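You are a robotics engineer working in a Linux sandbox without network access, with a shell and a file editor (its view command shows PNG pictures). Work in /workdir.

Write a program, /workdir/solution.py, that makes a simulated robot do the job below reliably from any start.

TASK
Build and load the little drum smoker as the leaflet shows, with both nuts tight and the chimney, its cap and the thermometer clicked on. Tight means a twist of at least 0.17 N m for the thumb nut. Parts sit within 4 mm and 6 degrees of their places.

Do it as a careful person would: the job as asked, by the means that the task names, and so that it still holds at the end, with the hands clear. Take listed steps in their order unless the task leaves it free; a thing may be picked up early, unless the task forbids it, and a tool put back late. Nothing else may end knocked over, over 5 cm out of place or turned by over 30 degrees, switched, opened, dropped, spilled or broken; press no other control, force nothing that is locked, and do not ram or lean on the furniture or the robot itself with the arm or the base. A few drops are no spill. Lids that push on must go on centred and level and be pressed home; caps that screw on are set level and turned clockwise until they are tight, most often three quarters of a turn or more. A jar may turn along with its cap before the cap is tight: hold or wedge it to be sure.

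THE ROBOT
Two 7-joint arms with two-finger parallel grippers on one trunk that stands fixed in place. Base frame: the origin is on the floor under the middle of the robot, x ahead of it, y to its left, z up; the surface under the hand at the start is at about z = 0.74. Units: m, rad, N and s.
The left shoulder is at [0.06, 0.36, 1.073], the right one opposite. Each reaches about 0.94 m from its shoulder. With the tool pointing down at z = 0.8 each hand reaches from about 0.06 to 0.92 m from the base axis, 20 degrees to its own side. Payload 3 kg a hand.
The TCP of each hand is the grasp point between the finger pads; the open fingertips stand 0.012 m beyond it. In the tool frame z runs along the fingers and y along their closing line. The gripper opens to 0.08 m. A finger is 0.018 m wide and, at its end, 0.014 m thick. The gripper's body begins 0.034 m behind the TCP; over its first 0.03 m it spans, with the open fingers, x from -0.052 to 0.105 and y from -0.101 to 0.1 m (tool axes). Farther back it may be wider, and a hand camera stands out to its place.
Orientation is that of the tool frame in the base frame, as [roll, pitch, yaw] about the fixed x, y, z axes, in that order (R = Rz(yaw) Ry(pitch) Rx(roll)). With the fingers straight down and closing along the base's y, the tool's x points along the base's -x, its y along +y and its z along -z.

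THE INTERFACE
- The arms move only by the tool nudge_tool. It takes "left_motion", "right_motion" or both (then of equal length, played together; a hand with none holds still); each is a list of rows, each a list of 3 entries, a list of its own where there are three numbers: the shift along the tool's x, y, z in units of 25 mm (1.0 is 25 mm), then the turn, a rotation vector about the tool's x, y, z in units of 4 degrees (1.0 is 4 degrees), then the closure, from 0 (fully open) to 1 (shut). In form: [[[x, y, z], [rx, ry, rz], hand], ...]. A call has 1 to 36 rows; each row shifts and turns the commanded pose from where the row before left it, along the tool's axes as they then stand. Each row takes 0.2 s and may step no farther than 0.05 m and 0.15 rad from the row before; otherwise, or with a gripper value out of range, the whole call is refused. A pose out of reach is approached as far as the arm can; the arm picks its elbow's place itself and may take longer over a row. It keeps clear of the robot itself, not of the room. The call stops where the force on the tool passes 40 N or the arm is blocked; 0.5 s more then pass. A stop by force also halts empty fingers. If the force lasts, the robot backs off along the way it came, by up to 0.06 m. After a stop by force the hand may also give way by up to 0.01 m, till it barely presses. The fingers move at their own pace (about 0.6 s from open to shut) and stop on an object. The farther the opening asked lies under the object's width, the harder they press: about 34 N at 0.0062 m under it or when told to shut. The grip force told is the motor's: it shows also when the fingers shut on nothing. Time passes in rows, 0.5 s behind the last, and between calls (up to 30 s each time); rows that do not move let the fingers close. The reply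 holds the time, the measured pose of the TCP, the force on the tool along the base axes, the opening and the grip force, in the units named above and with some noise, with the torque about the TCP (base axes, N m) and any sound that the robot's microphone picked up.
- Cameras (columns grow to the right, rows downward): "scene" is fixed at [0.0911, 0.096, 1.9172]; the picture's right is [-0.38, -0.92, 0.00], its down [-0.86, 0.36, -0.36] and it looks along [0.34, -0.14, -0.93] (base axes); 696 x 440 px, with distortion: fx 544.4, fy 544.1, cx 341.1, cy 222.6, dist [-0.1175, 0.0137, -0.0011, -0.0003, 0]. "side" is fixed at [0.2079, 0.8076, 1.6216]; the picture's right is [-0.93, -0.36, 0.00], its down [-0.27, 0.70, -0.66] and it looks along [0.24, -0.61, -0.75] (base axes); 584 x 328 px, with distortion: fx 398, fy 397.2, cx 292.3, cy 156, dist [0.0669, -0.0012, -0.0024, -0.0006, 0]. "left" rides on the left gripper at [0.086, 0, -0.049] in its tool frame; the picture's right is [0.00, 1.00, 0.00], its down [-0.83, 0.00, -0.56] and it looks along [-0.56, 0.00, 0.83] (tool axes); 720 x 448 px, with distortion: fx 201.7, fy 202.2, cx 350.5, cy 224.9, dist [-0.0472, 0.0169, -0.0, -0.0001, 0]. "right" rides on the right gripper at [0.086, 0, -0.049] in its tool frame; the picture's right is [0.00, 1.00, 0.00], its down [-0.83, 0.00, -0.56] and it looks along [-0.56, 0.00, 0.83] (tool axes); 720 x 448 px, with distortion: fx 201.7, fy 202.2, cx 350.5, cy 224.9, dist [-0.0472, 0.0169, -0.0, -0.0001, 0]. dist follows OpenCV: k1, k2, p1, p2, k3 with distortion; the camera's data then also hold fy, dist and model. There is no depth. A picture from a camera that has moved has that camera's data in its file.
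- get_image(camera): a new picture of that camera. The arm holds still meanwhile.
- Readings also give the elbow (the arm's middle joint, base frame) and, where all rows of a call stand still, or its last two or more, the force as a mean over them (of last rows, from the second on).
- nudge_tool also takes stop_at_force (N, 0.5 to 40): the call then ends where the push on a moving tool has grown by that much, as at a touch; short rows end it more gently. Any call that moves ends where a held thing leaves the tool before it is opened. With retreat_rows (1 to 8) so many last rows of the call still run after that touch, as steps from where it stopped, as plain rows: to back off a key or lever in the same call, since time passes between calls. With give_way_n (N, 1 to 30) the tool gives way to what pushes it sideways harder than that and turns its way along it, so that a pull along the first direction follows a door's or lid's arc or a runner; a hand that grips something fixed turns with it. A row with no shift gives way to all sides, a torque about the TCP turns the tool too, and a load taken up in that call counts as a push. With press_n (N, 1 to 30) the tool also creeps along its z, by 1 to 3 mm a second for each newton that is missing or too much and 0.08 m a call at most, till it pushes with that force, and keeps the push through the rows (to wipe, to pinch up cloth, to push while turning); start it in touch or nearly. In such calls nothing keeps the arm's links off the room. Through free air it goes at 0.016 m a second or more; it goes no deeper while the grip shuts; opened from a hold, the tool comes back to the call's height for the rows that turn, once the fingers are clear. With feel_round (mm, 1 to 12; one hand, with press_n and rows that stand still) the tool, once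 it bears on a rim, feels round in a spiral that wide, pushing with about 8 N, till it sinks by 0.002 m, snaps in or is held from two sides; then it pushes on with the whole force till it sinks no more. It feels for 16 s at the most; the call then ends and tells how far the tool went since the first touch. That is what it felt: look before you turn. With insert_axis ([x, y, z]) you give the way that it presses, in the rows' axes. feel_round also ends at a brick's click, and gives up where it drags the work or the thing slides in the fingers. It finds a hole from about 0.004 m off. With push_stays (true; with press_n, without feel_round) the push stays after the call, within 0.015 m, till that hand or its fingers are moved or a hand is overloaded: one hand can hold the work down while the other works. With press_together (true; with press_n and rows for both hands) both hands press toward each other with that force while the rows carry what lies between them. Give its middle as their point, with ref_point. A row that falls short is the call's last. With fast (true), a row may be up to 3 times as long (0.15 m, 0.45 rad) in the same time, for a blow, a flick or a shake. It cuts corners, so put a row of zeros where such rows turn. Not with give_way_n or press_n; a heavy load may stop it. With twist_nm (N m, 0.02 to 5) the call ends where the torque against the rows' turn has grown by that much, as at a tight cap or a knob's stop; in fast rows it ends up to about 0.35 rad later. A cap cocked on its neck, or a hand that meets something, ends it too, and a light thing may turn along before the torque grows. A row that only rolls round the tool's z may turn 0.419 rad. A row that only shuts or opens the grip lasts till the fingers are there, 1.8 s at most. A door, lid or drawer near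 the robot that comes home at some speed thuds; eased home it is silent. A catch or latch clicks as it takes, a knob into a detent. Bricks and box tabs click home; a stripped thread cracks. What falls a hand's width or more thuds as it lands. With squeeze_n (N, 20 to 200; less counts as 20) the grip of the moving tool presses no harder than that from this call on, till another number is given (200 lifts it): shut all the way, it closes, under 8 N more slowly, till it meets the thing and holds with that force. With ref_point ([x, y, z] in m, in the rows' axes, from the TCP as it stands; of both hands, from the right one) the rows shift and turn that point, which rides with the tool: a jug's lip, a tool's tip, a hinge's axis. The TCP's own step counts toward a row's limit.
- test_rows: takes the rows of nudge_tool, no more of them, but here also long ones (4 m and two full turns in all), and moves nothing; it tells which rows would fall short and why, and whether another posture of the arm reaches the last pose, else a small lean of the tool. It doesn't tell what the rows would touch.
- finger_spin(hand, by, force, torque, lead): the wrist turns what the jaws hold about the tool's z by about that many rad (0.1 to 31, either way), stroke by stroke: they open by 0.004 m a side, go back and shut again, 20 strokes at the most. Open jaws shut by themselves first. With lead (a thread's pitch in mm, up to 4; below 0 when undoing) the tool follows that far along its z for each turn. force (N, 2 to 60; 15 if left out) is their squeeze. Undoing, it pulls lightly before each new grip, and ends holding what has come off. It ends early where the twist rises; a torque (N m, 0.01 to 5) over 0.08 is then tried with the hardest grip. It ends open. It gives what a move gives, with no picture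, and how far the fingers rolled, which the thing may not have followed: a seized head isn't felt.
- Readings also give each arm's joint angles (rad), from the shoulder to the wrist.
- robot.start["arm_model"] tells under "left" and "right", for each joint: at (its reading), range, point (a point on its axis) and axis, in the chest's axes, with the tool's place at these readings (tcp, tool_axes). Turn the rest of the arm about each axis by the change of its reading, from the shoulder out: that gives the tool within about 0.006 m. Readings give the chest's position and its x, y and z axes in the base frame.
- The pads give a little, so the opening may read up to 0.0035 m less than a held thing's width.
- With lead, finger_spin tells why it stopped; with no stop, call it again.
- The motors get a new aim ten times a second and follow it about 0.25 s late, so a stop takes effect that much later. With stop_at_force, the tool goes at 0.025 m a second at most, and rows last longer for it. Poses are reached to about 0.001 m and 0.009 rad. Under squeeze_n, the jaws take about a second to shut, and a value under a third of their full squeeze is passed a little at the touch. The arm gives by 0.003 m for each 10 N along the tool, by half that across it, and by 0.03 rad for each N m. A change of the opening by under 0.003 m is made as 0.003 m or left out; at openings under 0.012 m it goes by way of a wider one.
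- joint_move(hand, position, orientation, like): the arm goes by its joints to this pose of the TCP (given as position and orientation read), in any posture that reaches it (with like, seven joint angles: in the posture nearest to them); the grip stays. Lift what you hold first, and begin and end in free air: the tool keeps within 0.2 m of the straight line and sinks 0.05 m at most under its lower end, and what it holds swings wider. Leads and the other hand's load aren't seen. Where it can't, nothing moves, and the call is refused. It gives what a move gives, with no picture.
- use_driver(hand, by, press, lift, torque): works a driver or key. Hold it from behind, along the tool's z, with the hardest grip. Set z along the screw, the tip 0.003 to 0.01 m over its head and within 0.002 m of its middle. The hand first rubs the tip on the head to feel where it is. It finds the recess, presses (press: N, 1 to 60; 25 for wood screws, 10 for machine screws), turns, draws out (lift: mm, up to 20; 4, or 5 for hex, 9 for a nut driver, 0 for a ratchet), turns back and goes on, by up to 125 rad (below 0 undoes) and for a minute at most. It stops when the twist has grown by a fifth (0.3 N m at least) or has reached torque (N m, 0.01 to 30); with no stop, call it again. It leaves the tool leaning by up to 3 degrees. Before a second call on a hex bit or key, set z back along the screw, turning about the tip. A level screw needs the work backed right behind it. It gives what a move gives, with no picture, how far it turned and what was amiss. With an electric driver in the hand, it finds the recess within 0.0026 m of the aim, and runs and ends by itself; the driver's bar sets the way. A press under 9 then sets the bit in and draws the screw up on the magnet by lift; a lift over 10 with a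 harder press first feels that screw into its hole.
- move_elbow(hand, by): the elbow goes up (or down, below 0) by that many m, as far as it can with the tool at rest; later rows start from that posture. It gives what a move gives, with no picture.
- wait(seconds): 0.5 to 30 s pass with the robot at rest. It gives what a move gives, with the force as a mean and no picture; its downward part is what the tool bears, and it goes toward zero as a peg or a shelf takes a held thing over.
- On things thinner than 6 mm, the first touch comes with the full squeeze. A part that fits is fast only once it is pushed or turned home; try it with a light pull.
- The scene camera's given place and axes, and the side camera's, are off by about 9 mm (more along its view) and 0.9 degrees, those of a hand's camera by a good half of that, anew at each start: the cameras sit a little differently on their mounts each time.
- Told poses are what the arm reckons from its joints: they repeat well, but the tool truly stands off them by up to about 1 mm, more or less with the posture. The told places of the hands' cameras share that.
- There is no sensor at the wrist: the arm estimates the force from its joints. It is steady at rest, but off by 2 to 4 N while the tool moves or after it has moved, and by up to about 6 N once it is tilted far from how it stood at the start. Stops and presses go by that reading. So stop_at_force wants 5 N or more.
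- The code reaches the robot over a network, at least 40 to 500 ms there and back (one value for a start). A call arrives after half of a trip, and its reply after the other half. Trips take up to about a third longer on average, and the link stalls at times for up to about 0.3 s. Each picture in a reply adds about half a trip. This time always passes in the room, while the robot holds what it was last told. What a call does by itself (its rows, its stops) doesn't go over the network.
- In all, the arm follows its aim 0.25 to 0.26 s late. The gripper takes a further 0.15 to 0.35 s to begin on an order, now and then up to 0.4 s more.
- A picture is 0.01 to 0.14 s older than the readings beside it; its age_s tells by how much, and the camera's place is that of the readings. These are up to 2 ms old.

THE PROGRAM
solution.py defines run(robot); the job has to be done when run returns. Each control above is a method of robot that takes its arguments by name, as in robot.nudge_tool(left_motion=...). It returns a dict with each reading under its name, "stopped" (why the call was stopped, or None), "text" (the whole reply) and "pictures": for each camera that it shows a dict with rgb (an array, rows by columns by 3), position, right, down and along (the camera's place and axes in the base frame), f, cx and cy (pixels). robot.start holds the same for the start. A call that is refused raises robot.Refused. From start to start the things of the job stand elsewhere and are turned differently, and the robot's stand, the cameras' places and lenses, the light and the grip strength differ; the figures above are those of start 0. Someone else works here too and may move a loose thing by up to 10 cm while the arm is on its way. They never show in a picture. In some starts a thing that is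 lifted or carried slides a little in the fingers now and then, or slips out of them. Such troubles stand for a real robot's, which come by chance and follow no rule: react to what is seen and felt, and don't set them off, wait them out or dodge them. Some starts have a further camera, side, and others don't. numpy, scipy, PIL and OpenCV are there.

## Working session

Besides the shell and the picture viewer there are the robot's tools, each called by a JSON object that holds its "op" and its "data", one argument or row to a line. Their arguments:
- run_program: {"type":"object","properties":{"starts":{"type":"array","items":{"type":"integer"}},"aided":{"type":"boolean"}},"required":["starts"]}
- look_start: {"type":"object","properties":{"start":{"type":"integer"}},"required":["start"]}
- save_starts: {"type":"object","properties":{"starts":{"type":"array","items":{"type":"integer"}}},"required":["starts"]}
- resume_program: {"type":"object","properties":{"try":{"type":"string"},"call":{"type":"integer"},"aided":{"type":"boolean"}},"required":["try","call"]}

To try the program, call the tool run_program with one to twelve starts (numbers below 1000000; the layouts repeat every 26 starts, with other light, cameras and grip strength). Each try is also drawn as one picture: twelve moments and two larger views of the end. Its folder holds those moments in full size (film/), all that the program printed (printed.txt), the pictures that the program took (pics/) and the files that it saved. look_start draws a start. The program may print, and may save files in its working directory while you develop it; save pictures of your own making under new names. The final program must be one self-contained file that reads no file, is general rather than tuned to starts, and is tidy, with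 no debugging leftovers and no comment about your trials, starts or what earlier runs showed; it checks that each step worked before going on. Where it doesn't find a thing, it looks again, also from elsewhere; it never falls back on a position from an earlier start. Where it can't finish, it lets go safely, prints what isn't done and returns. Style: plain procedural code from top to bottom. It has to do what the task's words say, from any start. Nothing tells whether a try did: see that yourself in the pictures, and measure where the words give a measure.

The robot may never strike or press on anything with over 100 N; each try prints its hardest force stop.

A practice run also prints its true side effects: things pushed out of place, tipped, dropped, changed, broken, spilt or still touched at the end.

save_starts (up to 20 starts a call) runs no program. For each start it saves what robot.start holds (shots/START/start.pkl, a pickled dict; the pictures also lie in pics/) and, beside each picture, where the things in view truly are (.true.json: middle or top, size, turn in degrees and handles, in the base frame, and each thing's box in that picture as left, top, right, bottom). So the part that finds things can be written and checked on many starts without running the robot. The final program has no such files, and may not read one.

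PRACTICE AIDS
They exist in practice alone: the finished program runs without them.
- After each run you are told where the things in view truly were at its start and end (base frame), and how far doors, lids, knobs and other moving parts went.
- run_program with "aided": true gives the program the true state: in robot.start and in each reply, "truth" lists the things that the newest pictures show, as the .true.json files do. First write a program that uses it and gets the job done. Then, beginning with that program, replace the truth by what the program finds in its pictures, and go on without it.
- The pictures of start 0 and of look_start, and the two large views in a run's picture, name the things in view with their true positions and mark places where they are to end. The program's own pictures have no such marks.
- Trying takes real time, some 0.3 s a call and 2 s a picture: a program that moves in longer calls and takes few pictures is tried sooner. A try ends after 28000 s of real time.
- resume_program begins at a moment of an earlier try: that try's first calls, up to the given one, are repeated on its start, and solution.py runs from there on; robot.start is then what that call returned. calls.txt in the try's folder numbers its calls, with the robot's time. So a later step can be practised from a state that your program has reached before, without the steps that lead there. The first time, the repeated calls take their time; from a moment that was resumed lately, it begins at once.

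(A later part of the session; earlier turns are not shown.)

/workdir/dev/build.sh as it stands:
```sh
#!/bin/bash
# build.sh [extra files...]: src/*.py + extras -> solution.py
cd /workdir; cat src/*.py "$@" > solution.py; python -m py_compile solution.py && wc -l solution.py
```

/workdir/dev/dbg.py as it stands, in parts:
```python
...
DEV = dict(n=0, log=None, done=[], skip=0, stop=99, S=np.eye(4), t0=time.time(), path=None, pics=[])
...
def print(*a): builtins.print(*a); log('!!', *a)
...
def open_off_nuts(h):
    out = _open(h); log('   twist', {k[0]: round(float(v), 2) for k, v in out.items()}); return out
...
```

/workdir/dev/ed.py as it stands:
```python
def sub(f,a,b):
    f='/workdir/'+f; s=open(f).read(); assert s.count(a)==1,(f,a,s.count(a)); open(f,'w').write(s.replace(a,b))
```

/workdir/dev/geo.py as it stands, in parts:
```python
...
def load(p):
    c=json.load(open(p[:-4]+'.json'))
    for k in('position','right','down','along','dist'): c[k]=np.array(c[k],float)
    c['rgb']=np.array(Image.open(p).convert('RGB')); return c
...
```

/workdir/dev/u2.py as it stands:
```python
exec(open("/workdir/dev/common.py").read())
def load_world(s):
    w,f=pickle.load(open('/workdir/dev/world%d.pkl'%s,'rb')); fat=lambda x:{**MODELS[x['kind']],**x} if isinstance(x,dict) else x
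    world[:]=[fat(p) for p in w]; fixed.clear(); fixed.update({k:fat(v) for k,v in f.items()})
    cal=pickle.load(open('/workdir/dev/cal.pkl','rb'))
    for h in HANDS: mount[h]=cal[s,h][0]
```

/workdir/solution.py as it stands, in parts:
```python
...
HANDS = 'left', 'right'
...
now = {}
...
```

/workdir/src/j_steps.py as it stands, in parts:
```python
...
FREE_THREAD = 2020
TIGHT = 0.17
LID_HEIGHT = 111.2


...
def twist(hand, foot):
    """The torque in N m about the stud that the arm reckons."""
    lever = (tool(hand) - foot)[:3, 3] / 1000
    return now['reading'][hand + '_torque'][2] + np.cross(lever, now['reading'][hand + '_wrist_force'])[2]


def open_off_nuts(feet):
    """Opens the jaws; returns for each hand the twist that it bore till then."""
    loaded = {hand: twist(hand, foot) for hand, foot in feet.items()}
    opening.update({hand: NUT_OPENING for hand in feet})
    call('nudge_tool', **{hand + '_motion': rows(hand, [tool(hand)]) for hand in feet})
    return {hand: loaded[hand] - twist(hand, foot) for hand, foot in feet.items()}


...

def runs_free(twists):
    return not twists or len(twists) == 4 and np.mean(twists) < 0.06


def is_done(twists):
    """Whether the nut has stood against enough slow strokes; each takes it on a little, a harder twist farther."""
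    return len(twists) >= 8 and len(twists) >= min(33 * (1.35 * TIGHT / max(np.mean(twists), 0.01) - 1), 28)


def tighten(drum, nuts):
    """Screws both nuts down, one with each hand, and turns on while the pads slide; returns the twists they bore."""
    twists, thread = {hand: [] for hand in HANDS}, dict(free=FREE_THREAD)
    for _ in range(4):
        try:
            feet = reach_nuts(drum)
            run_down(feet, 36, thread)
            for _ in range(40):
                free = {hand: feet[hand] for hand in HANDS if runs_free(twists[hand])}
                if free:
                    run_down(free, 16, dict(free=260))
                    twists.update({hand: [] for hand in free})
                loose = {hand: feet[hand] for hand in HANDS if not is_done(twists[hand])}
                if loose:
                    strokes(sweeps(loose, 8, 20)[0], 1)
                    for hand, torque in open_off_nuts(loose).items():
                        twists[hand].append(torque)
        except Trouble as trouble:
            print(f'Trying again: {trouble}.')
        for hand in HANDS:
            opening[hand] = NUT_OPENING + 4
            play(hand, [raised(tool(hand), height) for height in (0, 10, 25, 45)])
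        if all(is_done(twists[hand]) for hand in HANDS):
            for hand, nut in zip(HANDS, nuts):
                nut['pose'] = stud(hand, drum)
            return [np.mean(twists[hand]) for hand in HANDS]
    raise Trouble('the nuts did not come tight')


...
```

```bash
cd /workdir && cat > dev/ang.py <<'E'
import json,sys,glob,numpy as np
run=sys.argv[1]; lo,hi=int(sys.argv[2]),int(sys.argv[3])
for f in sorted(glob.glob(run+'/pics/*.json')):
    n=int(f.split('/')[-1][:3])
    if lo<=n<=hi and 'scene' not in f and 'side' not in f:
        d=json.load(open(f)); r,dn,al,p=[np.array(d[k]) for k in('right','down','along','position')]
        x=-0.83*dn-0.56*al; z=-0.56*dn+0.83*al
        tcp=p-0.086*x+0.049*z
        print(f.split('/')[-1], np.round(tcp*1000), 'yaw of tool y %.1f'%np.degrees(np.arctan2(r[1],r[0])), 'z',np.round(z,2))
E
python dev/ang.py runs/045_start408 140 192; echo; python dev/ang.py runs/044_start302 130 185
```

```text
144_right.json [677.  55. 873.] yaw of tool y 90.7 z [-0.    0.01 -1.  ]
148_left.json [631. 454. 918.] yaw of tool y 32.6 z [ 0.01  0.   -1.  ]
153_left.json [655.  23. 960.] yaw of tool y 25.2 z [-0.   -0.01 -1.  ]
157_left.json [651.  23. 993.] yaw of tool y 24.8 z [-0.01  0.01 -1.  ]
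161_left.json [505. -29. 833.] yaw of tool y 0.0 z [ 0.   -0.26 -0.97]
165_left.json [715. 174. 875.] yaw of tool y 0.4 z [ 0.   -0.26 -0.97]
170_left.json [717. 173. 918.] yaw of tool y 0.4 z [-0.   -0.26 -0.97]
174_right.json [ 691. -143.  832.] yaw of tool y 165.1 z [ 0.06  0.25 -0.97]
179_right.json [717. -67. 875.] yaw of tool y 179.8 z [-0.    0.26 -0.97]
185_right.json [718. -69. 918.] yaw of tool y -179.8 z [ 0.01  0.24 -0.97]
188_left.json [717. 175. 897.] yaw of tool y 0.1 z [-0.   -0.25 -0.97]
191_right.json [718. -67. 897.] yaw of tool y -179.7 z [-0.    0.25 -0.97]

130_left.json [675. 105. 843.] yaw of tool y 89.3 z [-0. -0. -1.]
135_left.json [677. 105. 874.] yaw of tool y 89.3 z [-0.02 -0.   -1.  ]
138_left.json [644. 487. 918.] yaw of tool y 33.7 z [-0. -0. -1.]
143_left.json [647.  73. 960.] yaw of tool y 24.5 z [-0. -0. -1.]
147_left.json [653.  73. 992.] yaw of tool y 25.8 z [ 0.  0. -1.]
151_left.json [663. -61. 833.] yaw of tool y 104.8 z [ 0.25  0.07 -0.97]
155_left.json [719. 225. 875.] yaw of tool y 0.1 z [-0.01 -0.26 -0.97]
160_left.json [719. 225. 919.] yaw of tool y -0.8 z [-0.01 -0.26 -0.97]
164_right.json [ 576. -146.  833.] yaw of tool y 119.9 z [ 0.3   0.17 -0.94]
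169_right.json [717. -15. 875.] yaw of tool y 179.8 z [ 0.    0.35 -0.94]
174_right.json [718. -16. 914.] yaw of tool y 179.4 z [ 0.    0.35 -0.94]
177_left.json [719. 226. 897.] yaw of tool y -0.5 z [-0.01 -0.26 -0.97]
180_right.json [717. -17. 896.] yaw of tool y 179.8 z [-0.    0.25 -0.97]
```

{"op": "run_program", "data": {
  "starts": [513]
}}

```text
start 513: the program ran to its end; ended at 949 s after 371 calls; force stops 0; side effects: none; picture: runs/046_start513/film.png
truly, at the start (base frame, m): charcoal basket middle [0.427, -0.361, 0.762], turned 6.0 degrees; briquette middle [0.721, -0.164, 0.769], turned -106.0 degrees; briquette middle [0.661, -0.21, 0.769], turned 163.0 degrees; briquette middle [0.518, -0.214, 0.769], turned 108.0 degrees; briquette middle [0.369, -0.151, 0.769], turned 12.0 degrees; hickory chunk middle [0.415, -0.168, 0.771], turned -91.0 degrees; smoker drum middle [0.541, 0.417, 0.812], turned -35.0 degrees; hanging rod middle [0.411, 0.07, 0.767], turned -90.0 degrees; hanging rod middle [0.466, 0.07, 0.767], turned -90.0 degrees; sausage hanger middle [0.537, 0.21, 0.817], turned 0.0 degrees; sausage hanger middle [0.577, 0.21, 0.817], turned 0.0 degrees; sausage hanger middle [0.617, 0.21, 0.817], turned 0.0 degrees; sausage hanger middle [0.657, 0.21, 0.817], turned 0.0 degrees; smoker lid middle [0.657, -0.388, 0.785], turned -134.0 degrees; thumb nut middle [0.38, -0.08, 0.763], turned -89.0 degrees; thumb nut middle [0.49, -0.049, 0.763], turned 129.0 degrees
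truly, at the end (base frame, m): charcoal basket middle [0.618, 0.006, 0.79], turned -3.0 degrees; briquette middle [0.616, -0.036, 0.8], turned -34.0 degrees; briquette middle [0.659, 0.004, 0.8], turned 100.0 degrees; briquette middle [0.619, 0.049, 0.8], turned 121.0 degrees; briquette middle [0.578, 0.008, 0.8], turned -65.0 degrees; hickory chunk middle [0.618, 0.007, 0.802], turned -139.0 degrees; smoker drum middle [0.617, 0.004, 0.882], turned -91.0 degrees; hanging rod middle [0.594, 0.006, 0.925], turned -91.0 degrees; hanging rod middle [0.641, 0.004, 0.925], turned -91.0 degrees; sausage hanger middle [0.619, 0.047, 0.897], turned -90.0 degrees; sausage hanger middle [0.617, 0.018, 0.897], turned -91.0 degrees; sausage hanger middle [0.616, -0.037, 0.897], turned -91.0 degrees; sausage hanger middle [0.618, -0.011, 0.897], turned -90.0 degrees; smoker lid middle [0.617, 0.006, 0.967], turned -91.0 degrees; thumb nut middle [0.616, -0.111, 0.837], turned -118.0 degrees; thumb nut middle [0.618, 0.121, 0.837], turned 32.0 degrees
The nuts stand against 0.20 and 0.14 N m, where the pads slide.
Not done: proof that the nuts are tight.
```

View /workdir/runs/046_start513/film.png

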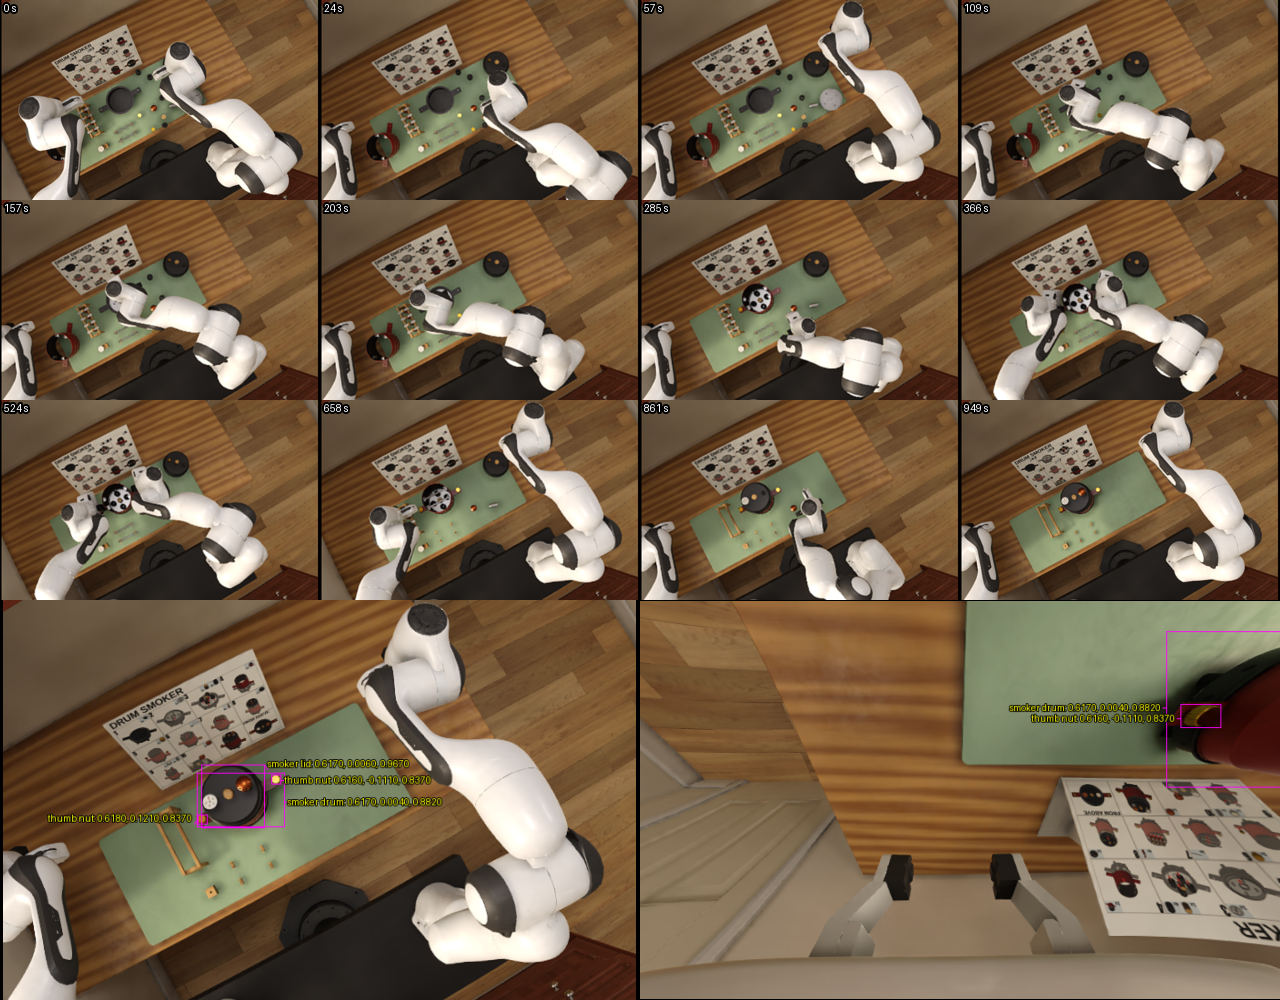

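```bash
cd /workdir; python dev/ang.py runs/046_start513 135 200; grep -n "finger_force\|grip" runs/046_start513/printed.txt | head
```

```text
135_left.json [497. 358. 917.] yaw of tool y 54.9 z [-0.  0. -1.]
139_left.json [543.   3. 958.] yaw of tool y -0.2 z [-0.01 -0.   -1.  ]
145_left.json [543.   5. 995.] yaw of tool y -0.7 z [-0.01 -0.01 -1.  ]
148_left.json [486. -47. 833.] yaw of tool y 75.0 z [ 0.25 -0.07 -0.97]
153_left.json [615. 124. 875.] yaw of tool y -0.4 z [-0.01 -0.27 -0.97]
160_left.json [617. 125. 917.] yaw of tool y 0.0 z [ 0.   -0.26 -0.97]
164_right.json [378. -85. 833.] yaw of tool y 179.9 z [ 0.02  0.27 -0.96]
169_right.json [ 614. -116.  876.] yaw of tool y 179.2 z [-0.    0.26 -0.97]
173_right.json [ 616. -116.  918.] yaw of tool y 179.3 z [-0.    0.26 -0.97]
175_left.json [620. 125. 897.] yaw of tool y -0.8 z [-0.01 -0.25 -0.97]
179_right.json [ 614. -117.  897.] yaw of tool y 179.3 z [-0.    0.25 -0.97]
```

```bash
cd /workdir; cat dev/dbg.py | head -70; for r in 036_start31 038_start58 040_start112 043_start207; do echo $r; grep -i "twist\|stand against" runs/$r/log.txt | cut -c1-200 | sed -n '1,3p;$p'; done
```

```text
# ---------------------------------------------------------------- dev
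import pickle, time, os, sys, traceback, builtins
np.set_printoptions(precision=1, suppress=True, linewidth=200)
DEV = dict(n=0, log=None, done=[], skip=0, stop=99, S=np.eye(4), t0=time.time(), path=None, pics=[])
def log(*a):
    if DEV['log'] is None: DEV['log'] = open('log.txt', 'w')
    builtins.print(*a, file=DEV['log'], flush=True)
def print(*a): builtins.print(*a); log('!!', *a)
class Spy:
    def __init__(s, r): s.r = r; s.start = r.start; s.Refused = r.Refused
    def __getattr__(s, name):
        def f(**k):
            t0 = time.time()
            try: out = getattr(s.r, name)(**k)
            except s.Refused as e: log('REFUSED', name, e); raise
            DEV['n'] += 1
            if 'truth' in out: DEV['truth'] = out['truth']
            if name == 'test_rows':
                if any('fall short' in x for x in out): log(DEV['n'], 'test', out['text'][:170])
                return out
            if name == 'get_image': log(DEV['n'], 'pic', k['camera']); return out
            known = ('clock', 'chest', 'left_', 'right_', 'pictures', 'text', 'stopped', 'truth', 'left joints allow', 'right joints allow')
            extra = {a: b for a, b in out.items() if not a.startswith(known)}
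            opts = {a: b for a, b in k.items() if 'motion' not in a and a not in ('insert_axis', 'position', 'orientation', 'like')}
            now['reading'] = out
            for h in [h for h in HANDS if h + '_motion' in k or k.get('hand') == h]:
                T = tool(h)
                log(DEV['n'], 't%.0f/%.0f' % (out['clock'], time.time() - t0), h[0], name[:5], len(k.get(h + '_motion', [])), opts or '', apply(inv(DEV['S']), T[:3, 3]), 'y%.0f l%.1f' % (wrist_yaw(h, T), 180 - lean(T)),
                    'F', np.array(out[h + '_wrist_force']), 'Mz%.2f' % out[h + '_torque'][2], 'gap %.1f/%.0f' % (gap(h), out[h + '_finger_force']), 'q3 %.1f' % out[h + '_joint angles'][2], out['stopped'] or '', extra or '')
            return out
        return f
STATE = 'bias opening mount fixed world loads'.split()
def slim(x):
    if isinstance(x, dict) and 'cloud' in x: return {k: v for k, v in x.items() if k not in ('cloud', 'solids', 'middle', 'radius')}
    return x
def save(name):
    st = {k: globals()[k] for k in STATE}
    idx = [next((i for i, p in enumerate(world) if p is d), None) for d in DEV['done']]
    for k, i in enumerate(idx):
        if i is not None: world[i]['step'] = k
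    st['world'] = [slim(p) for p in world]; st['fixed'] = {k: slim(v) for k, v in fixed.items()}
    pickle.dump((st, DEV['n'], len(idx), DEV['S'], DEV['start']), open(f'state_{name}.pkl', 'wb')); log('## saved', name, 'at call', DEV['n'], 'real %.0f' % (time.time() - DEV['t0']), 'cpu %.0f' % time.process_time())
def restore(path):
    st, DEV['n'], DEV['skip'], DEV['S'], DEV['start'] = pickle.load(open(path, 'rb'))
    fat = lambda x: {**MODELS[x['kind']], **x} if isinstance(x, dict) else x
    st['world'] = [fat(p) for p in st['world']]; st['fixed'] = {k: fat(v) for k, v in st['fixed'].items()}
    for k, v in st.items():
        globals()[k].clear(); (globals()[k].extend if isinstance(v, list) else globals()[k].update)(v)
def true_near(part):
    c = centre(part); ts = [t for t in DEV.get('truth', []) if part['kind'] == t['name'].split()[-1].replace('bowl', 'base').replace('chunk', 'chunk')]
    if not ts: return ''
    t = min(ts, key=lambda t: np.linalg.norm(np.array(t['centre']) * 1000 - c))
    return 'T%s tilt %s yaw %s' % (np.array(t['centre']) * 1000 - c, t['tilt'], t['yaw'])
def show(part): return '%s %s l%.1f y%.1f s%.2f %s' % (part['kind'], apply(inv(DEV['S']), part['pose'][:3, 3]), lean(part['pose']), heading(part['pose'][:3, 0]), part.get('support', 0), true_near(part))
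class Enough(Exception): pass
def wrap_step(name):
    f = globals()[name]
    def g(*a, **k):
        i = len(DEV['done'])
        if i < DEV['skip']:
            out = next((p for p in world if p.get('step') == i), None); DEV['done'].append(out); return [9, 9] if name == 'tighten' else out
        if i > DEV['stop']: raise Enough
        if i and i not in DEV.get('only', [i]): DEV['done'].append(None); return [9, 9] if name == 'tighten' else None
        log('==', i, name, a[0] if a and isinstance(a[0], str) else '')
        try: out = f(*a, **k)
        except Trouble as e:
            if not DEV.get('go on'): raise
            print('FAILED', e); out = None
036_start31
   twist {'l': -0.01, 'r': 0.03}
   twist {'l': -0.01, 'r': -0.09}
   twist {'l': 0.01, 'r': 0.08}
   twist {'l': 0.12}
038_start58
   twist {'l': 0.18, 'r': 0.14}
   twist {'l': 0.16, 'r': 0.27}
   twist {'l': 0.18, 'r': 0.19}
!! The nuts stand against 0.16 and 0.22 N m, where the pads slide.
040_start112
   twist {'l': 0.33, 'r': 0.1}
   twist {'l': 0.16, 'r': 0.17}
   twist {'l': 0.22, 'r': 0.02}
!! The nuts stand against 0.21 and 0.19 N m, where the pads slide.
043_start207
   twist {'l': 0.25, 'r': 0.22}
   twist {'l': 0.35, 'r': 0.25}
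   twist {'l': 0.31, 'r': 0.15}
!! The nuts stand against 0.35 and 0.26 N m, where the pads slide.
```

```bash
cd /workdir && for r in 036_start31 038_start58 040_start112 043_start207; do echo $r; grep -B4 "   twist" runs/$r/log.txt | grep -o " [lr] nudge [0-9]* .*gap 2[0-9.]*/[0-9]*" | sed 's/ nudge.*gap//' | sort | uniq -c | sort -rn | head -8 | tr '\n' ';'; echo; done; cat dev/ed.py; grep -n "twist\|open_off" dev/dbg.py dev/fake.py
```

```text
036_start31
     17  r 24.3/24;      6  r 24.1/24;      1  l 23.8/24;
038_start58
      8  r 24.1/27;      5  l 24.1/27;      2  l 24.4/27;
040_start112
      5  r 23.9/36;      3  r 24.1/36;
043_start207
      5  r 24.1/42;      3  r 23.8/42;
def sub(f,a,b):
    f='/workdir/'+f; s=open(f).read(); assert s.count(a)==1,(f,a,s.count(a)); open(f,'w').write(s.replace(a,b))
dev/dbg.py:78:_track, _open, _choose, _orient, _look_for, _lower, _run, _look, _hold = track, open_off_nuts, choose, orient_chimney, look_for, lower, run, look, nut_hold
dev/dbg.py:86:def open_off_nuts(h):
dev/dbg.py:87:    out = _open(h); log('   twist', {k[0]: round(float(v), 2) for k, v in out.items()}); return out
```

```bash
cd /workdir && python - <<'E'
import sys; sys.path.insert(0,'dev')
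from ed import sub
f='src/j_steps.py'
sub(f,"TIGHT = 0.17\n","TIGHT = 0.17\nPAD_LEVER = 0.0058\n")
sub(f,'''    """Opens the jaws; returns for each hand the twist that it bore till then."""
    loaded = {hand: twist(hand, foot) for hand, foot in feet.items()}
''','''    """Opens the jaws; returns for each hand the twist that it felt till then, and the most that its grip can bear."""
    loaded = {hand: twist(hand, foot) for hand, foot in feet.items()}
    limits = {hand: PAD_LEVER * now['reading'][hand + '_finger_force'] for hand in feet}
''')
sub(f,"    return {hand: loaded[hand] - twist(hand, foot) for hand, foot in feet.items()}\n",
"    return {hand: (loaded[hand] - twist(hand, foot), limits[hand]) for hand, foot in feet.items()}\n")
sub(f,'''def runs_free(twists):
    return not twists or len(twists) == 4 and np.mean(twists) < 0.06
''','''def borne(twists):
    """The twist that a nut has stood against: the mean of what was felt, but no more than the grip can bear."""
    return np.mean(twists, 0).min()


def runs_free(twists):
    return not twists or len(twists) == 4 and borne(twists) < 0.06
''')
sub(f,"max(np.mean(twists), 0.01)","max(borne(twists), 0.01)")
sub(f,'''                    for hand, torque in open_off_nuts(loose).items():
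                        twists[hand].append(torque)
''','''                    for hand, felt_and_limit in open_off_nuts(loose).items():
                        twists[hand].append(felt_and_limit)
''')
sub(f,"return [np.mean(twists[hand]) for hand in HANDS]","return [borne(twists[hand]) for hand in HANDS]")
sub('dev/dbg.py',"round(float(v), 2) for k, v in out.items()}); return out","np.round(v, 2).tolist() for k, v in out.items()}); return out")
E
dev/build.sh; awk 'length>120' solution.py; grep -n "finger_force\|torque" dev/fake.py; time timeout 200 python dev/fake.py 14 2>&1 | tail -8; diff solution.py dev/final_v1.py | wc -l
```

```text
1680 solution.py
13:            o[h+'_wrist_force']=[0,0,0]; o[h+'_torque']=[0,0,0.15*(s.g[h]<30)]; o[h+'_finger_force']=0; o[h+'_joint angles']=[0]*7
  File "/workdir/src/j_steps.py", line 216, in build
    base = survey()
  File "<string>", line 67, in g
  File "/workdir/dev/fake.py", line 43, in survey
    load_world(S); return world[0]
    ~~~~~~~~~~^^^
  File "<string>", line 3, in load_world
FileNotFoundError: [Errno 2] No such file or directory: '/workdir/dev/world14.pkl'
36
real	0m1.628s
user	0m0.769s
sys	0m0.145s
```

```bash
cd /workdir && sed -i "s/o\[h+'_finger_force'\]=0;/o[h+'_finger_force']=24*(s.g[h]<30);/" dev/fake.py; ls dev/world*; time timeout 300 python dev/fake.py 0 2>&1 | tail -8; dev/build.sh; grep -c "DEV" solution.py; cp solution.py dev/final_v2.py
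```

```text
dev/world0.pkl
dev/world11.pkl
dev/world12.pkl
dev/world13.pkl
dev/world17.pkl
dev/world2.pkl
dev/world21.pkl
dev/world24.pkl
dev/world3.pkl
dev/world5.pkl
dev/world7.pkl
dev/world9.pkl
thermometer 18 rows cruise 269 [119, 119, 119, 119, 164, 214, 239, 259, 269, 269] clear 21 lag 16 0.2s
      old lag 16
chimney 21 rows cruise 276 [46, 56, 56, 56, 66, 66, 91, 141, 191, 231, 256, 276, 276, 276] clear 24 lag 16 0.3s
      old lag 17
cap 16 rows cruise 297 [161, 211, 261, 286, 286, 286, 286] clear 20 lag 15 0.3s
      old lag 17
Not done: proof that the nuts are tight.
767.1000000000005 226 63
1680 solution.py
0
real	1m16.877s
user	1m16.819s
sys	0m0.090s
```

{"op": "run_program", "data": {
  "starts": [612]
}}

```text
start 612: the program ran to its end; ended at 1022 s after 347 calls; force stops 0; side effects: none; picture: runs/047_start612/film.png
truly, at the start (base frame, m): charcoal basket middle [0.535, -0.396, 0.762], turned 7.0 degrees; briquette middle [0.773, -0.173, 0.769], turned 125.0 degrees; briquette middle [0.716, -0.2, 0.769], turned -90.0 degrees; briquette middle [0.501, -0.119, 0.769], turned -105.0 degrees; briquette middle [0.608, -0.25, 0.769], turned -72.0 degrees; hickory chunk middle [0.545, -0.241, 0.771], turned -165.0 degrees; smoker drum middle [0.617, 0.445, 0.812], turned 133.0 degrees; hanging rod middle [0.511, 0.07, 0.767], turned -90.0 degrees; hanging rod middle [0.566, 0.07, 0.767], turned -90.0 degrees; sausage hanger middle [0.637, 0.21, 0.817], turned 0.0 degrees; sausage hanger middle [0.677, 0.21, 0.817], turned 0.0 degrees; sausage hanger middle [0.717, 0.21, 0.817], turned 0.0 degrees; sausage hanger middle [0.757, 0.21, 0.817], turned 0.0 degrees; smoker lid middle [0.75, -0.333, 0.785], turned 11.0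 degrees; thumb nut middle [0.512, -0.055, 0.763], turned -90.0 degrees; thumb nut middle [0.572, -0.055, 0.763], turned -90.0 degrees
truly, at the end (base frame, m): charcoal basket middle [0.717, 0.008, 0.79], turned -1.0 degrees; briquette middle [0.718, 0.049, 0.8], turned -108.0 degrees; briquette middle [0.677, 0.009, 0.8], turned -119.0 degrees; hickory chunk middle [0.718, 0.009, 0.802], turned -136.0 degrees; smoker drum middle [0.717, 0.007, 0.882], turned 90.0 degrees; hanging rod middle [0.693, 0.008, 0.925], turned -90.0 degrees; hanging rod middle [0.741, 0.006, 0.925], turned -90.0 degrees; sausage hanger middle [0.717, 0.048, 0.897], turned -89.0 degrees; sausage hanger middle [0.718, 0.021, 0.897], turned -90.0 degrees; sausage hanger middle [0.717, -0.038, 0.897], turned -90.0 degrees; sausage hanger middle [0.717, -0.008, 0.897], turned -90.0 degrees; smoker lid middle [0.718, 0.008, 0.967], turned -89.0 degrees; thumb nut middle [0.718, -0.11, 0.837], turned -128.0 degrees; thumb nut middle [0.716, 0.122, 0.837], turned 176.0 degrees; chimney middle [0.718, -0.038, 0.996], turned -105.0 degrees; chimney cap middle [0.718, -0.038, 1.02], turned 59.0 degrees
The nuts stand against 0.25 and 0.25 N m, where the pads slide.
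The smoker is built and loaded.
```

{"op": "run_program", "data": {
  "starts": [722]
}}

```text
start 722: the program ran to its end; ended at 895 s after 359 calls; force stops 0; side effects: none; picture: runs/048_start722/film.png
truly, at the start (base frame, m): charcoal basket middle [0.442, -0.344, 0.762], turned -160.0 degrees; briquette middle [0.661, -0.121, 0.769], turned 26.0 degrees; briquette middle [0.69, -0.2, 0.769], turned 24.0 degrees; briquette middle [0.502, -0.2, 0.769], turned 158.0 degrees; briquette middle [0.54, -0.141, 0.769], turned -98.0 degrees; hickory chunk middle [0.594, -0.191, 0.771], turned 8.0 degrees; smoker drum middle [0.534, 0.487, 0.812], turned -87.0 degrees; hanging rod middle [0.411, 0.12, 0.767], turned -90.0 degrees; hanging rod middle [0.466, 0.12, 0.767], turned -90.0 degrees; sausage hanger middle [0.537, 0.26, 0.817], turned 0.0 degrees; sausage hanger middle [0.577, 0.26, 0.817], turned 0.0 degrees; sausage hanger middle [0.617, 0.26, 0.817], turned 0.0 degrees; sausage hanger middle [0.657, 0.26, 0.817], turned 0.0 degrees; smoker lid middle [0.673, -0.347, 0.784], turned 34.0 degrees; thumb nut middle [0.419, -0.201, 0.763], turned 36.0 degrees; thumb nut middle [0.442, -0.043, 0.763], turned -138.0 degrees
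truly, at the end (base frame, m): charcoal basket middle [0.619, 0.058, 0.79], turned 177.0 degrees; briquette middle [0.617, 0.018, 0.8], turned 24.0 degrees; briquette middle [0.621, 0.101, 0.8], turned 51.0 degrees; briquette middle [0.578, 0.061, 0.8], turned 95.0 degrees; briquette middle [0.661, 0.057, 0.8], turned -163.0 degrees; hickory chunk middle [0.619, 0.059, 0.802], turned 20.0 degrees; smoker drum middle [0.618, 0.057, 0.882], turned -91.0 degrees; hanging rod middle [0.594, 0.058, 0.925], turned -91.0 degrees; hanging rod middle [0.641, 0.059, 0.925], turned -91.0 degrees; sausage hanger middle [0.619, 0.099, 0.897], turned -90.0 degrees; sausage hanger middle [0.618, 0.07, 0.897], turned -91.0 degrees; sausage hanger middle [0.617, 0.015, 0.897], turned -91.0 degrees; sausage hanger middle [0.617, 0.044, 0.897], turned -90.0 degrees; smoker lid middle [0.619, 0.059, 0.967], turned -90.0 degrees; thumb nut middle [0.617, -0.06, 0.837], turned -5.0 degrees; thumb nut middle [0.618, 0.172, 0.837], turned 128.0 degrees
Trying again: the nut is not where it was.
Trying again: the right hand stopped in row 5 (right hand): the held thing left the tool.
The nuts stand against 0.26 and 0.26 N m, where the pads slide.
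The smoker is built and loaded.
```

View /workdir/runs/047_start612/film.png

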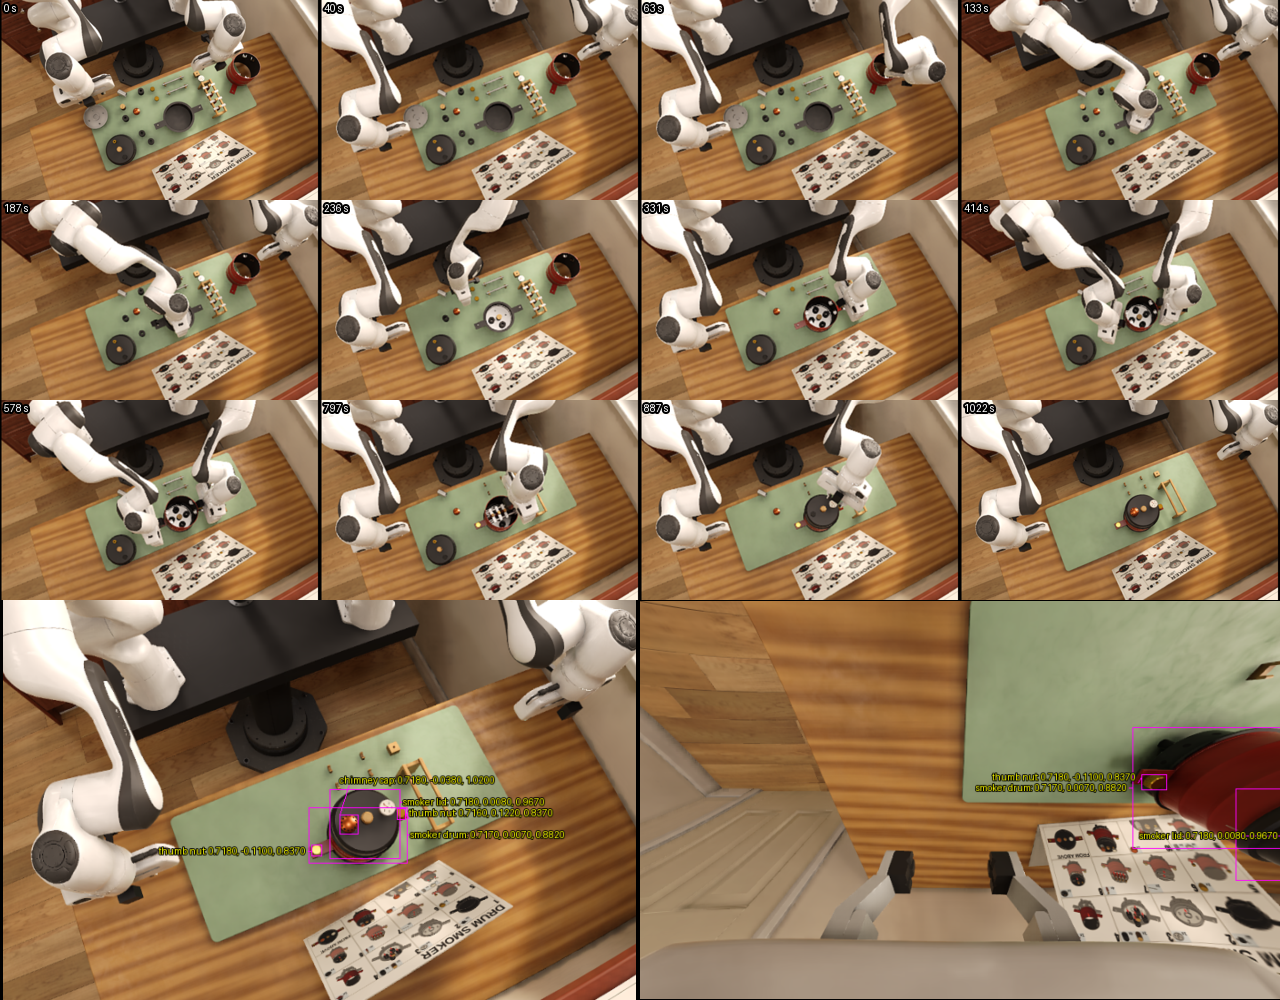

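View /workdir/runs/048_start722/film.png

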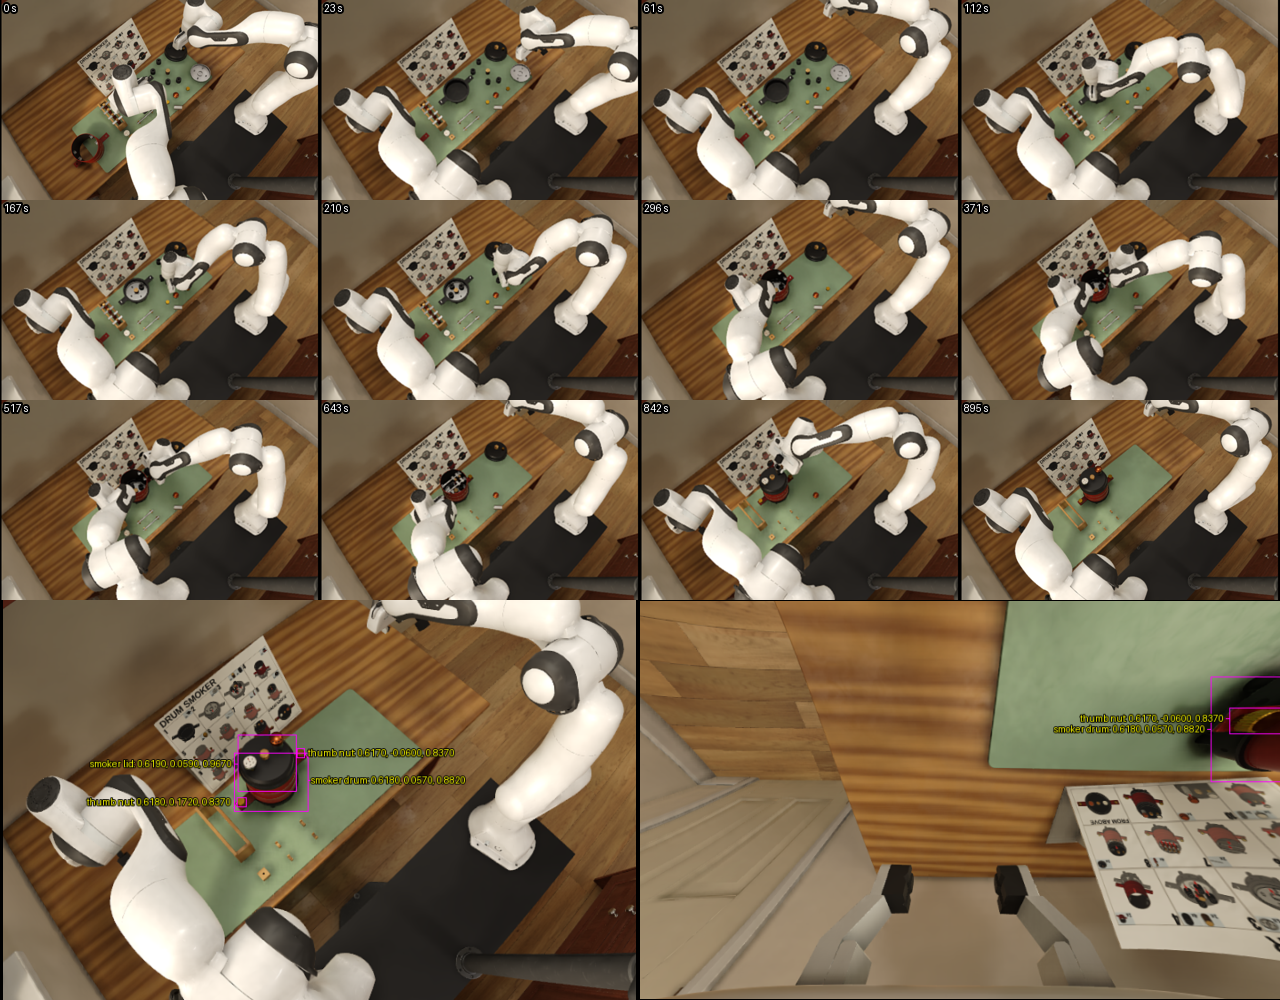

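```bash
cd /workdir; python dev/ang.py runs/047_start612 135 200; echo; python dev/ang.py runs/048_start722 135 230;  sed -n 150,200p runs/047_start612/calls.txt | tr '\n' ';'
```

```text
136_right.json [676.   7. 871.] yaw of tool y 89.7 z [-0.02  0.   -1.  ]
140_left.json [563. 395. 916.] yaw of tool y 42.8 z [-0.    0.01 -1.  ]
145_left.json [644.   6. 957.] yaw of tool y 0.1 z [-0. -0. -1.]
150_left.json [644.   4. 990.] yaw of tool y 0.1 z [ 0.   -0.01 -1.  ]
153_left.json [567. -51. 832.] yaw of tool y 59.8 z [ 0.22 -0.13 -0.97]
158_left.json [715. 126. 874.] yaw of tool y 0.4 z [ 0.   -0.26 -0.97]
162_left.json [716. 125. 918.] yaw of tool y -0.2 z [ 0.   -0.26 -0.97]
167_right.json [511. -59. 831.] yaw of tool y -179.9 z [ 0.    0.26 -0.97]
171_right.json [ 718. -114.  873.] yaw of tool y 179.8 z [-0.    0.26 -0.97]
178_right.json [ 717. -112.  917.] yaw of tool y -179.7 z [-0.    0.24 -0.97]
180_left.json [717. 128. 896.] yaw of tool y 0.4 z [ 0.   -0.25 -0.97]
183_right.json [ 718. -116.  895.] yaw of tool y -179.7 z [-0.    0.25 -0.97]

139_left.json [551.  23. 959.] yaw of tool y 24.7 z [-0.   -0.01 -1.  ]
144_left.json [552.  23. 992.] yaw of tool y 25.2 z [ 0. -0. -1.]
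147_left.json [442. -39. 833.] yaw of tool y 0.1 z [-0.   -0.26 -0.97]
151_right.json [443. -43. 903.] yaw of tool y 69.4 z [-0.19  0.07 -0.98]
153_right.json [443. -43. 901.] yaw of tool y 129.4 z [-0.16 -0.13 -0.98]
155_right.json [442. -44. 901.] yaw of tool y -170.3 z [ 0.04 -0.2  -0.98]
160_left.json [ 490. -107.  834.] yaw of tool y 60.2 z [ 0.22 -0.13 -0.97]
164_left.json [615. 173. 876.] yaw of tool y 0.1 z [-0.   -0.26 -0.97]
169_left.json [618. 175. 922.] yaw of tool y 0.6 z [-0.01 -0.25 -0.97]
173_right.json [ 419. -205.  834.] yaw of tool y 179.9 z [ 0.    0.26 -0.97]
180_right.json [ 444. -185.  902.] yaw of tool y 54.6 z [-0.16  0.12 -0.98]
182_right.json [ 443. -184.  902.] yaw of tool y 114.6 z [-0.19 -0.08 -0.98]
184_right.json [ 444. -185.  901.] yaw of tool y 174.5 z [-0.02 -0.21 -0.98]
188_right.json [ 420. -206.  832.] yaw of tool y -179.9 z [-0.    0.27 -0.96]
192_right.json [616. -63. 875.] yaw of tool y -179.8 z [ 0.    0.26 -0.97]
199_right.json [617. -65. 917.] yaw of tool y -179.9 z [-0.    0.27 -0.97]
201_left.json [616. 177. 896.] yaw of tool y 0.2 z [ 0.01 -0.26 -0.97]
204_right.json [618. -67. 897.] yaw of tool y -179.9 z [-0.    0.25 -0.97]
150 390.1 s nudge_tool;151 402.9 s nudge_tool;152 414.2 s nudge_tool;153 426.7 s nudge_tool;154 438.6 s nudge_tool;155 450.4 s nudge_tool;156 462.8 s nudge_tool;157 474.7 s nudge_tool;158 488.0 s nudge_tool;159 500.1 s nudge_tool;160 508.9 s nudge_tool;161 510.7 s nudge_tool;162 518.6 s nudge_tool;163 521.0 s nudge_tool;164 528.7 s nudge_tool;165 531.1 s nudge_tool;166 538.9 s nudge_tool;167 540.9 s nudge_tool;168 548.5 s nudge_tool;169 550.6 s nudge_tool;170 558.2 s nudge_tool;171 560.5 s nudge_tool;172 568.1 s nudge_tool;173 570.5 s nudge_tool;174 578.1 s nudge_tool;175 580.2 s nudge_tool;176 582.2 s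 nudge_tool;177 584.2 s nudge_tool;178 592.9 s nudge_tool;179 593.5 s test_rows;180 596.4 s nudge_tool;181 597.2 s get_image;182 601.3 s nudge_tool;183 602.9 s nudge_tool;184 606.6 s nudge_tool;185 607.5 s get_image;186 609.4 s nudge_tool;187 613.9 s nudge_tool;188 616.3 s nudge_tool;189 617.1 s get_image;190 621.7 s test_rows;191 624.9 s nudge_tool;192 625.8 s get_image;193 629.9 s nudge_tool;194 631.5 s nudge_tool;195 635.6 s nudge_tool;196 636.5 s get_image;197 638.4 s nudge_tool;198 642.6 s nudge_tool;199 645.2 s nudge_tool;200 646.0 s get_image;
```

{"op": "run_program", "data": {
  "starts": [829]
}}

```text
start 829: the program ran to its end; ended at 832 s after 317 calls; force stops 0; side effects: none; picture: runs/049_start829/film.png
truly, at the start (base frame, m): charcoal basket middle [0.361, -0.271, 0.762], turned 21.0 degrees; briquette middle [0.649, -0.021, 0.769], turned 39.0 degrees; briquette middle [0.562, -0.016, 0.769], turned 111.0 degrees; briquette middle [0.452, -0.105, 0.769], turned -157.0 degrees; briquette middle [0.458, -0.031, 0.769], turned 10.0 degrees; hickory chunk middle [0.428, 0.054, 0.771], turned 100.0 degrees; smoker drum middle [0.454, 0.583, 0.812], turned 37.0 degrees; hanging rod middle [0.361, 0.22, 0.767], turned -90.0 degrees; hanging rod middle [0.416, 0.22, 0.767], turned -90.0 degrees; sausage hanger middle [0.487, 0.36, 0.817], turned 0.0 degrees; sausage hanger middle [0.527, 0.36, 0.817], turned 0.0 degrees; sausage hanger middle [0.567, 0.36, 0.817], turned 0.0 degrees; sausage hanger middle [0.607, 0.36, 0.817], turned 0.0 degrees; smoker lid middle [0.599, -0.244, 0.785], turned -126.0 degrees; thumb nut middle [0.324, 0.092, 0.763], turned 105.0 degrees; thumb nut middle [0.38, 0.092, 0.763], turned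 -74.0 degrees
truly, at the end (base frame, m): charcoal basket middle [0.567, 0.155, 0.79], turned -2.0 degrees; briquette middle [0.608, 0.153, 0.8], turned 112.0 degrees; briquette middle [0.567, 0.114, 0.8], turned 108.0 degrees; briquette middle [0.527, 0.156, 0.8], turned -69.0 degrees; briquette middle [0.568, 0.197, 0.8], turned 8.0 degrees; hickory chunk middle [0.568, 0.155, 0.802], turned 143.0 degrees; smoker drum middle [0.567, 0.154, 0.882], turned -91.0 degrees; hanging rod middle [0.544, 0.154, 0.925], turned -91.0 degrees; hanging rod middle [0.591, 0.153, 0.925], turned -91.0 degrees; sausage hanger middle [0.568, 0.196, 0.897], turned -91.0 degrees; sausage hanger middle [0.567, 0.14, 0.897], turned -91.0 degrees; sausage hanger middle [0.566, 0.111, 0.897], turned -91.0 degrees; sausage hanger middle [0.567, 0.168, 0.897], turned -91.0 degrees; smoker lid middle [0.568, 0.155, 0.967], turned -91.0 degrees; thumb nut middle [0.566, 0.038, 0.837], turned 68.0 degrees; thumb nut middle [0.568, 0.27, 0.837], turned -109.0 degrees
The nuts stand against 0.22 and 0.22 N m, where the pads slide.
The smoker is built and loaded.
```

View /workdir/runs/049_start829/film.png

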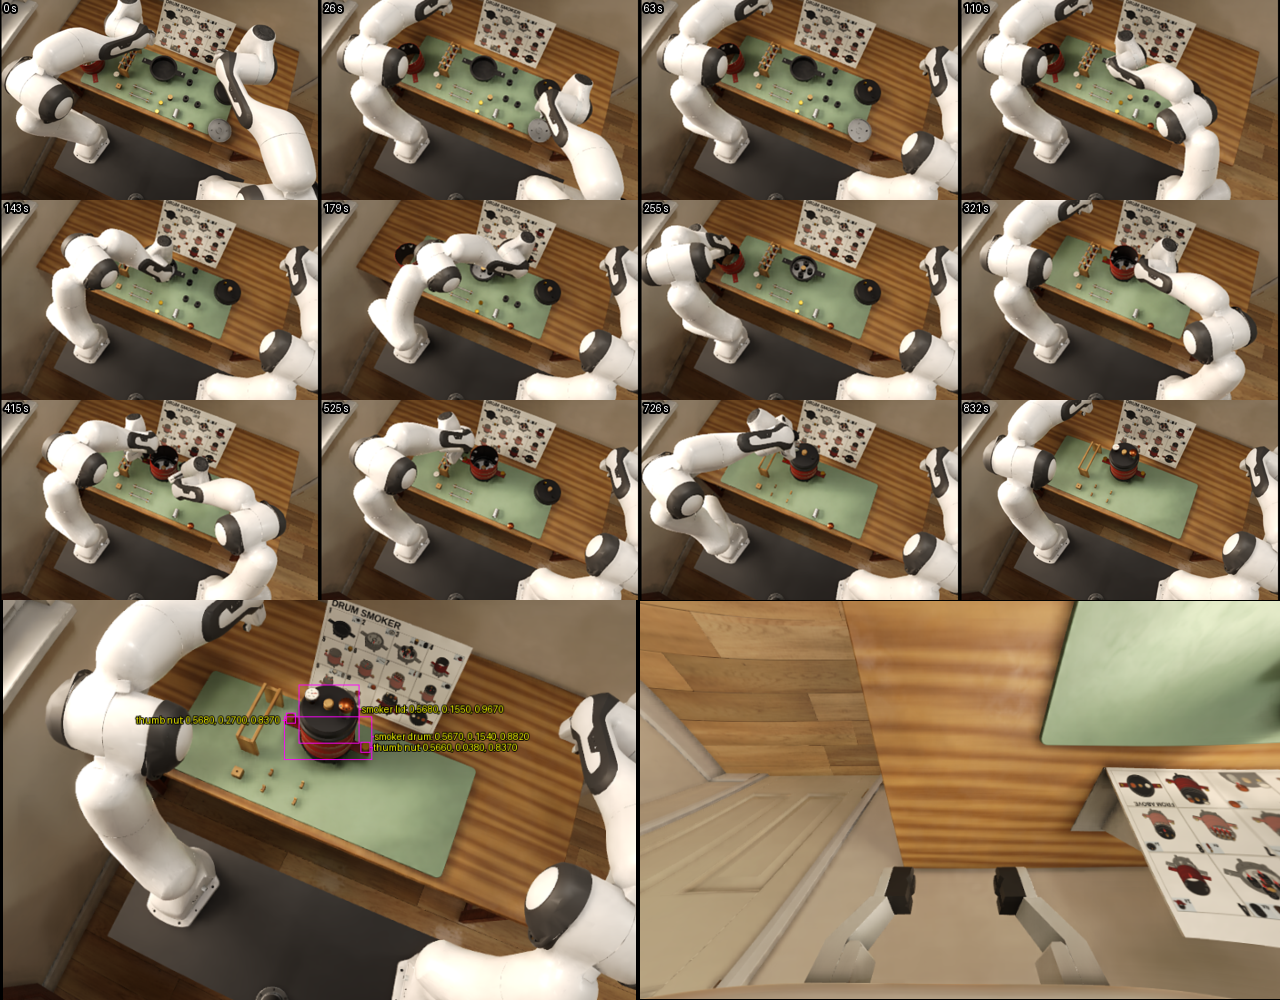

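```bash
cd /workdir; python dev/ang.py runs/049_start829 135 190
```

```text
136_left.json [412. 643. 916.] yaw of tool y 126.4 z [ 0.  0. -1.]
141_left.json [643. 156. 961.] yaw of tool y -0.2 z [-0.   -0.01 -1.  ]
146_left.json [640. 154. 992.] yaw of tool y -0.7 z [-0.   -0.01 -1.  ]
149_left.json [381.  95. 832.] yaw of tool y -0.0 z [ 0.   -0.26 -0.97]
154_left.json [568. 276. 874.] yaw of tool y -0.2 z [ 0.   -0.26 -0.97]
159_left.json [568. 275. 915.] yaw of tool y -0.7 z [-0.   -0.26 -0.97]
164_right.json [322.  87. 833.] yaw of tool y 180.0 z [ 0.01  0.26 -0.97]
168_right.json [566.  37. 875.] yaw of tool y 179.6 z [ 0.    0.26 -0.97]
172_right.json [566.  35. 918.] yaw of tool y 179.1 z [ 0.01  0.27 -0.96]
175_left.json [570. 277. 896.] yaw of tool y -0.9 z [-0.01 -0.26 -0.97]
178_right.json [565.  34. 896.] yaw of tool y 179.1 z [-0.    0.25 -0.97]
```

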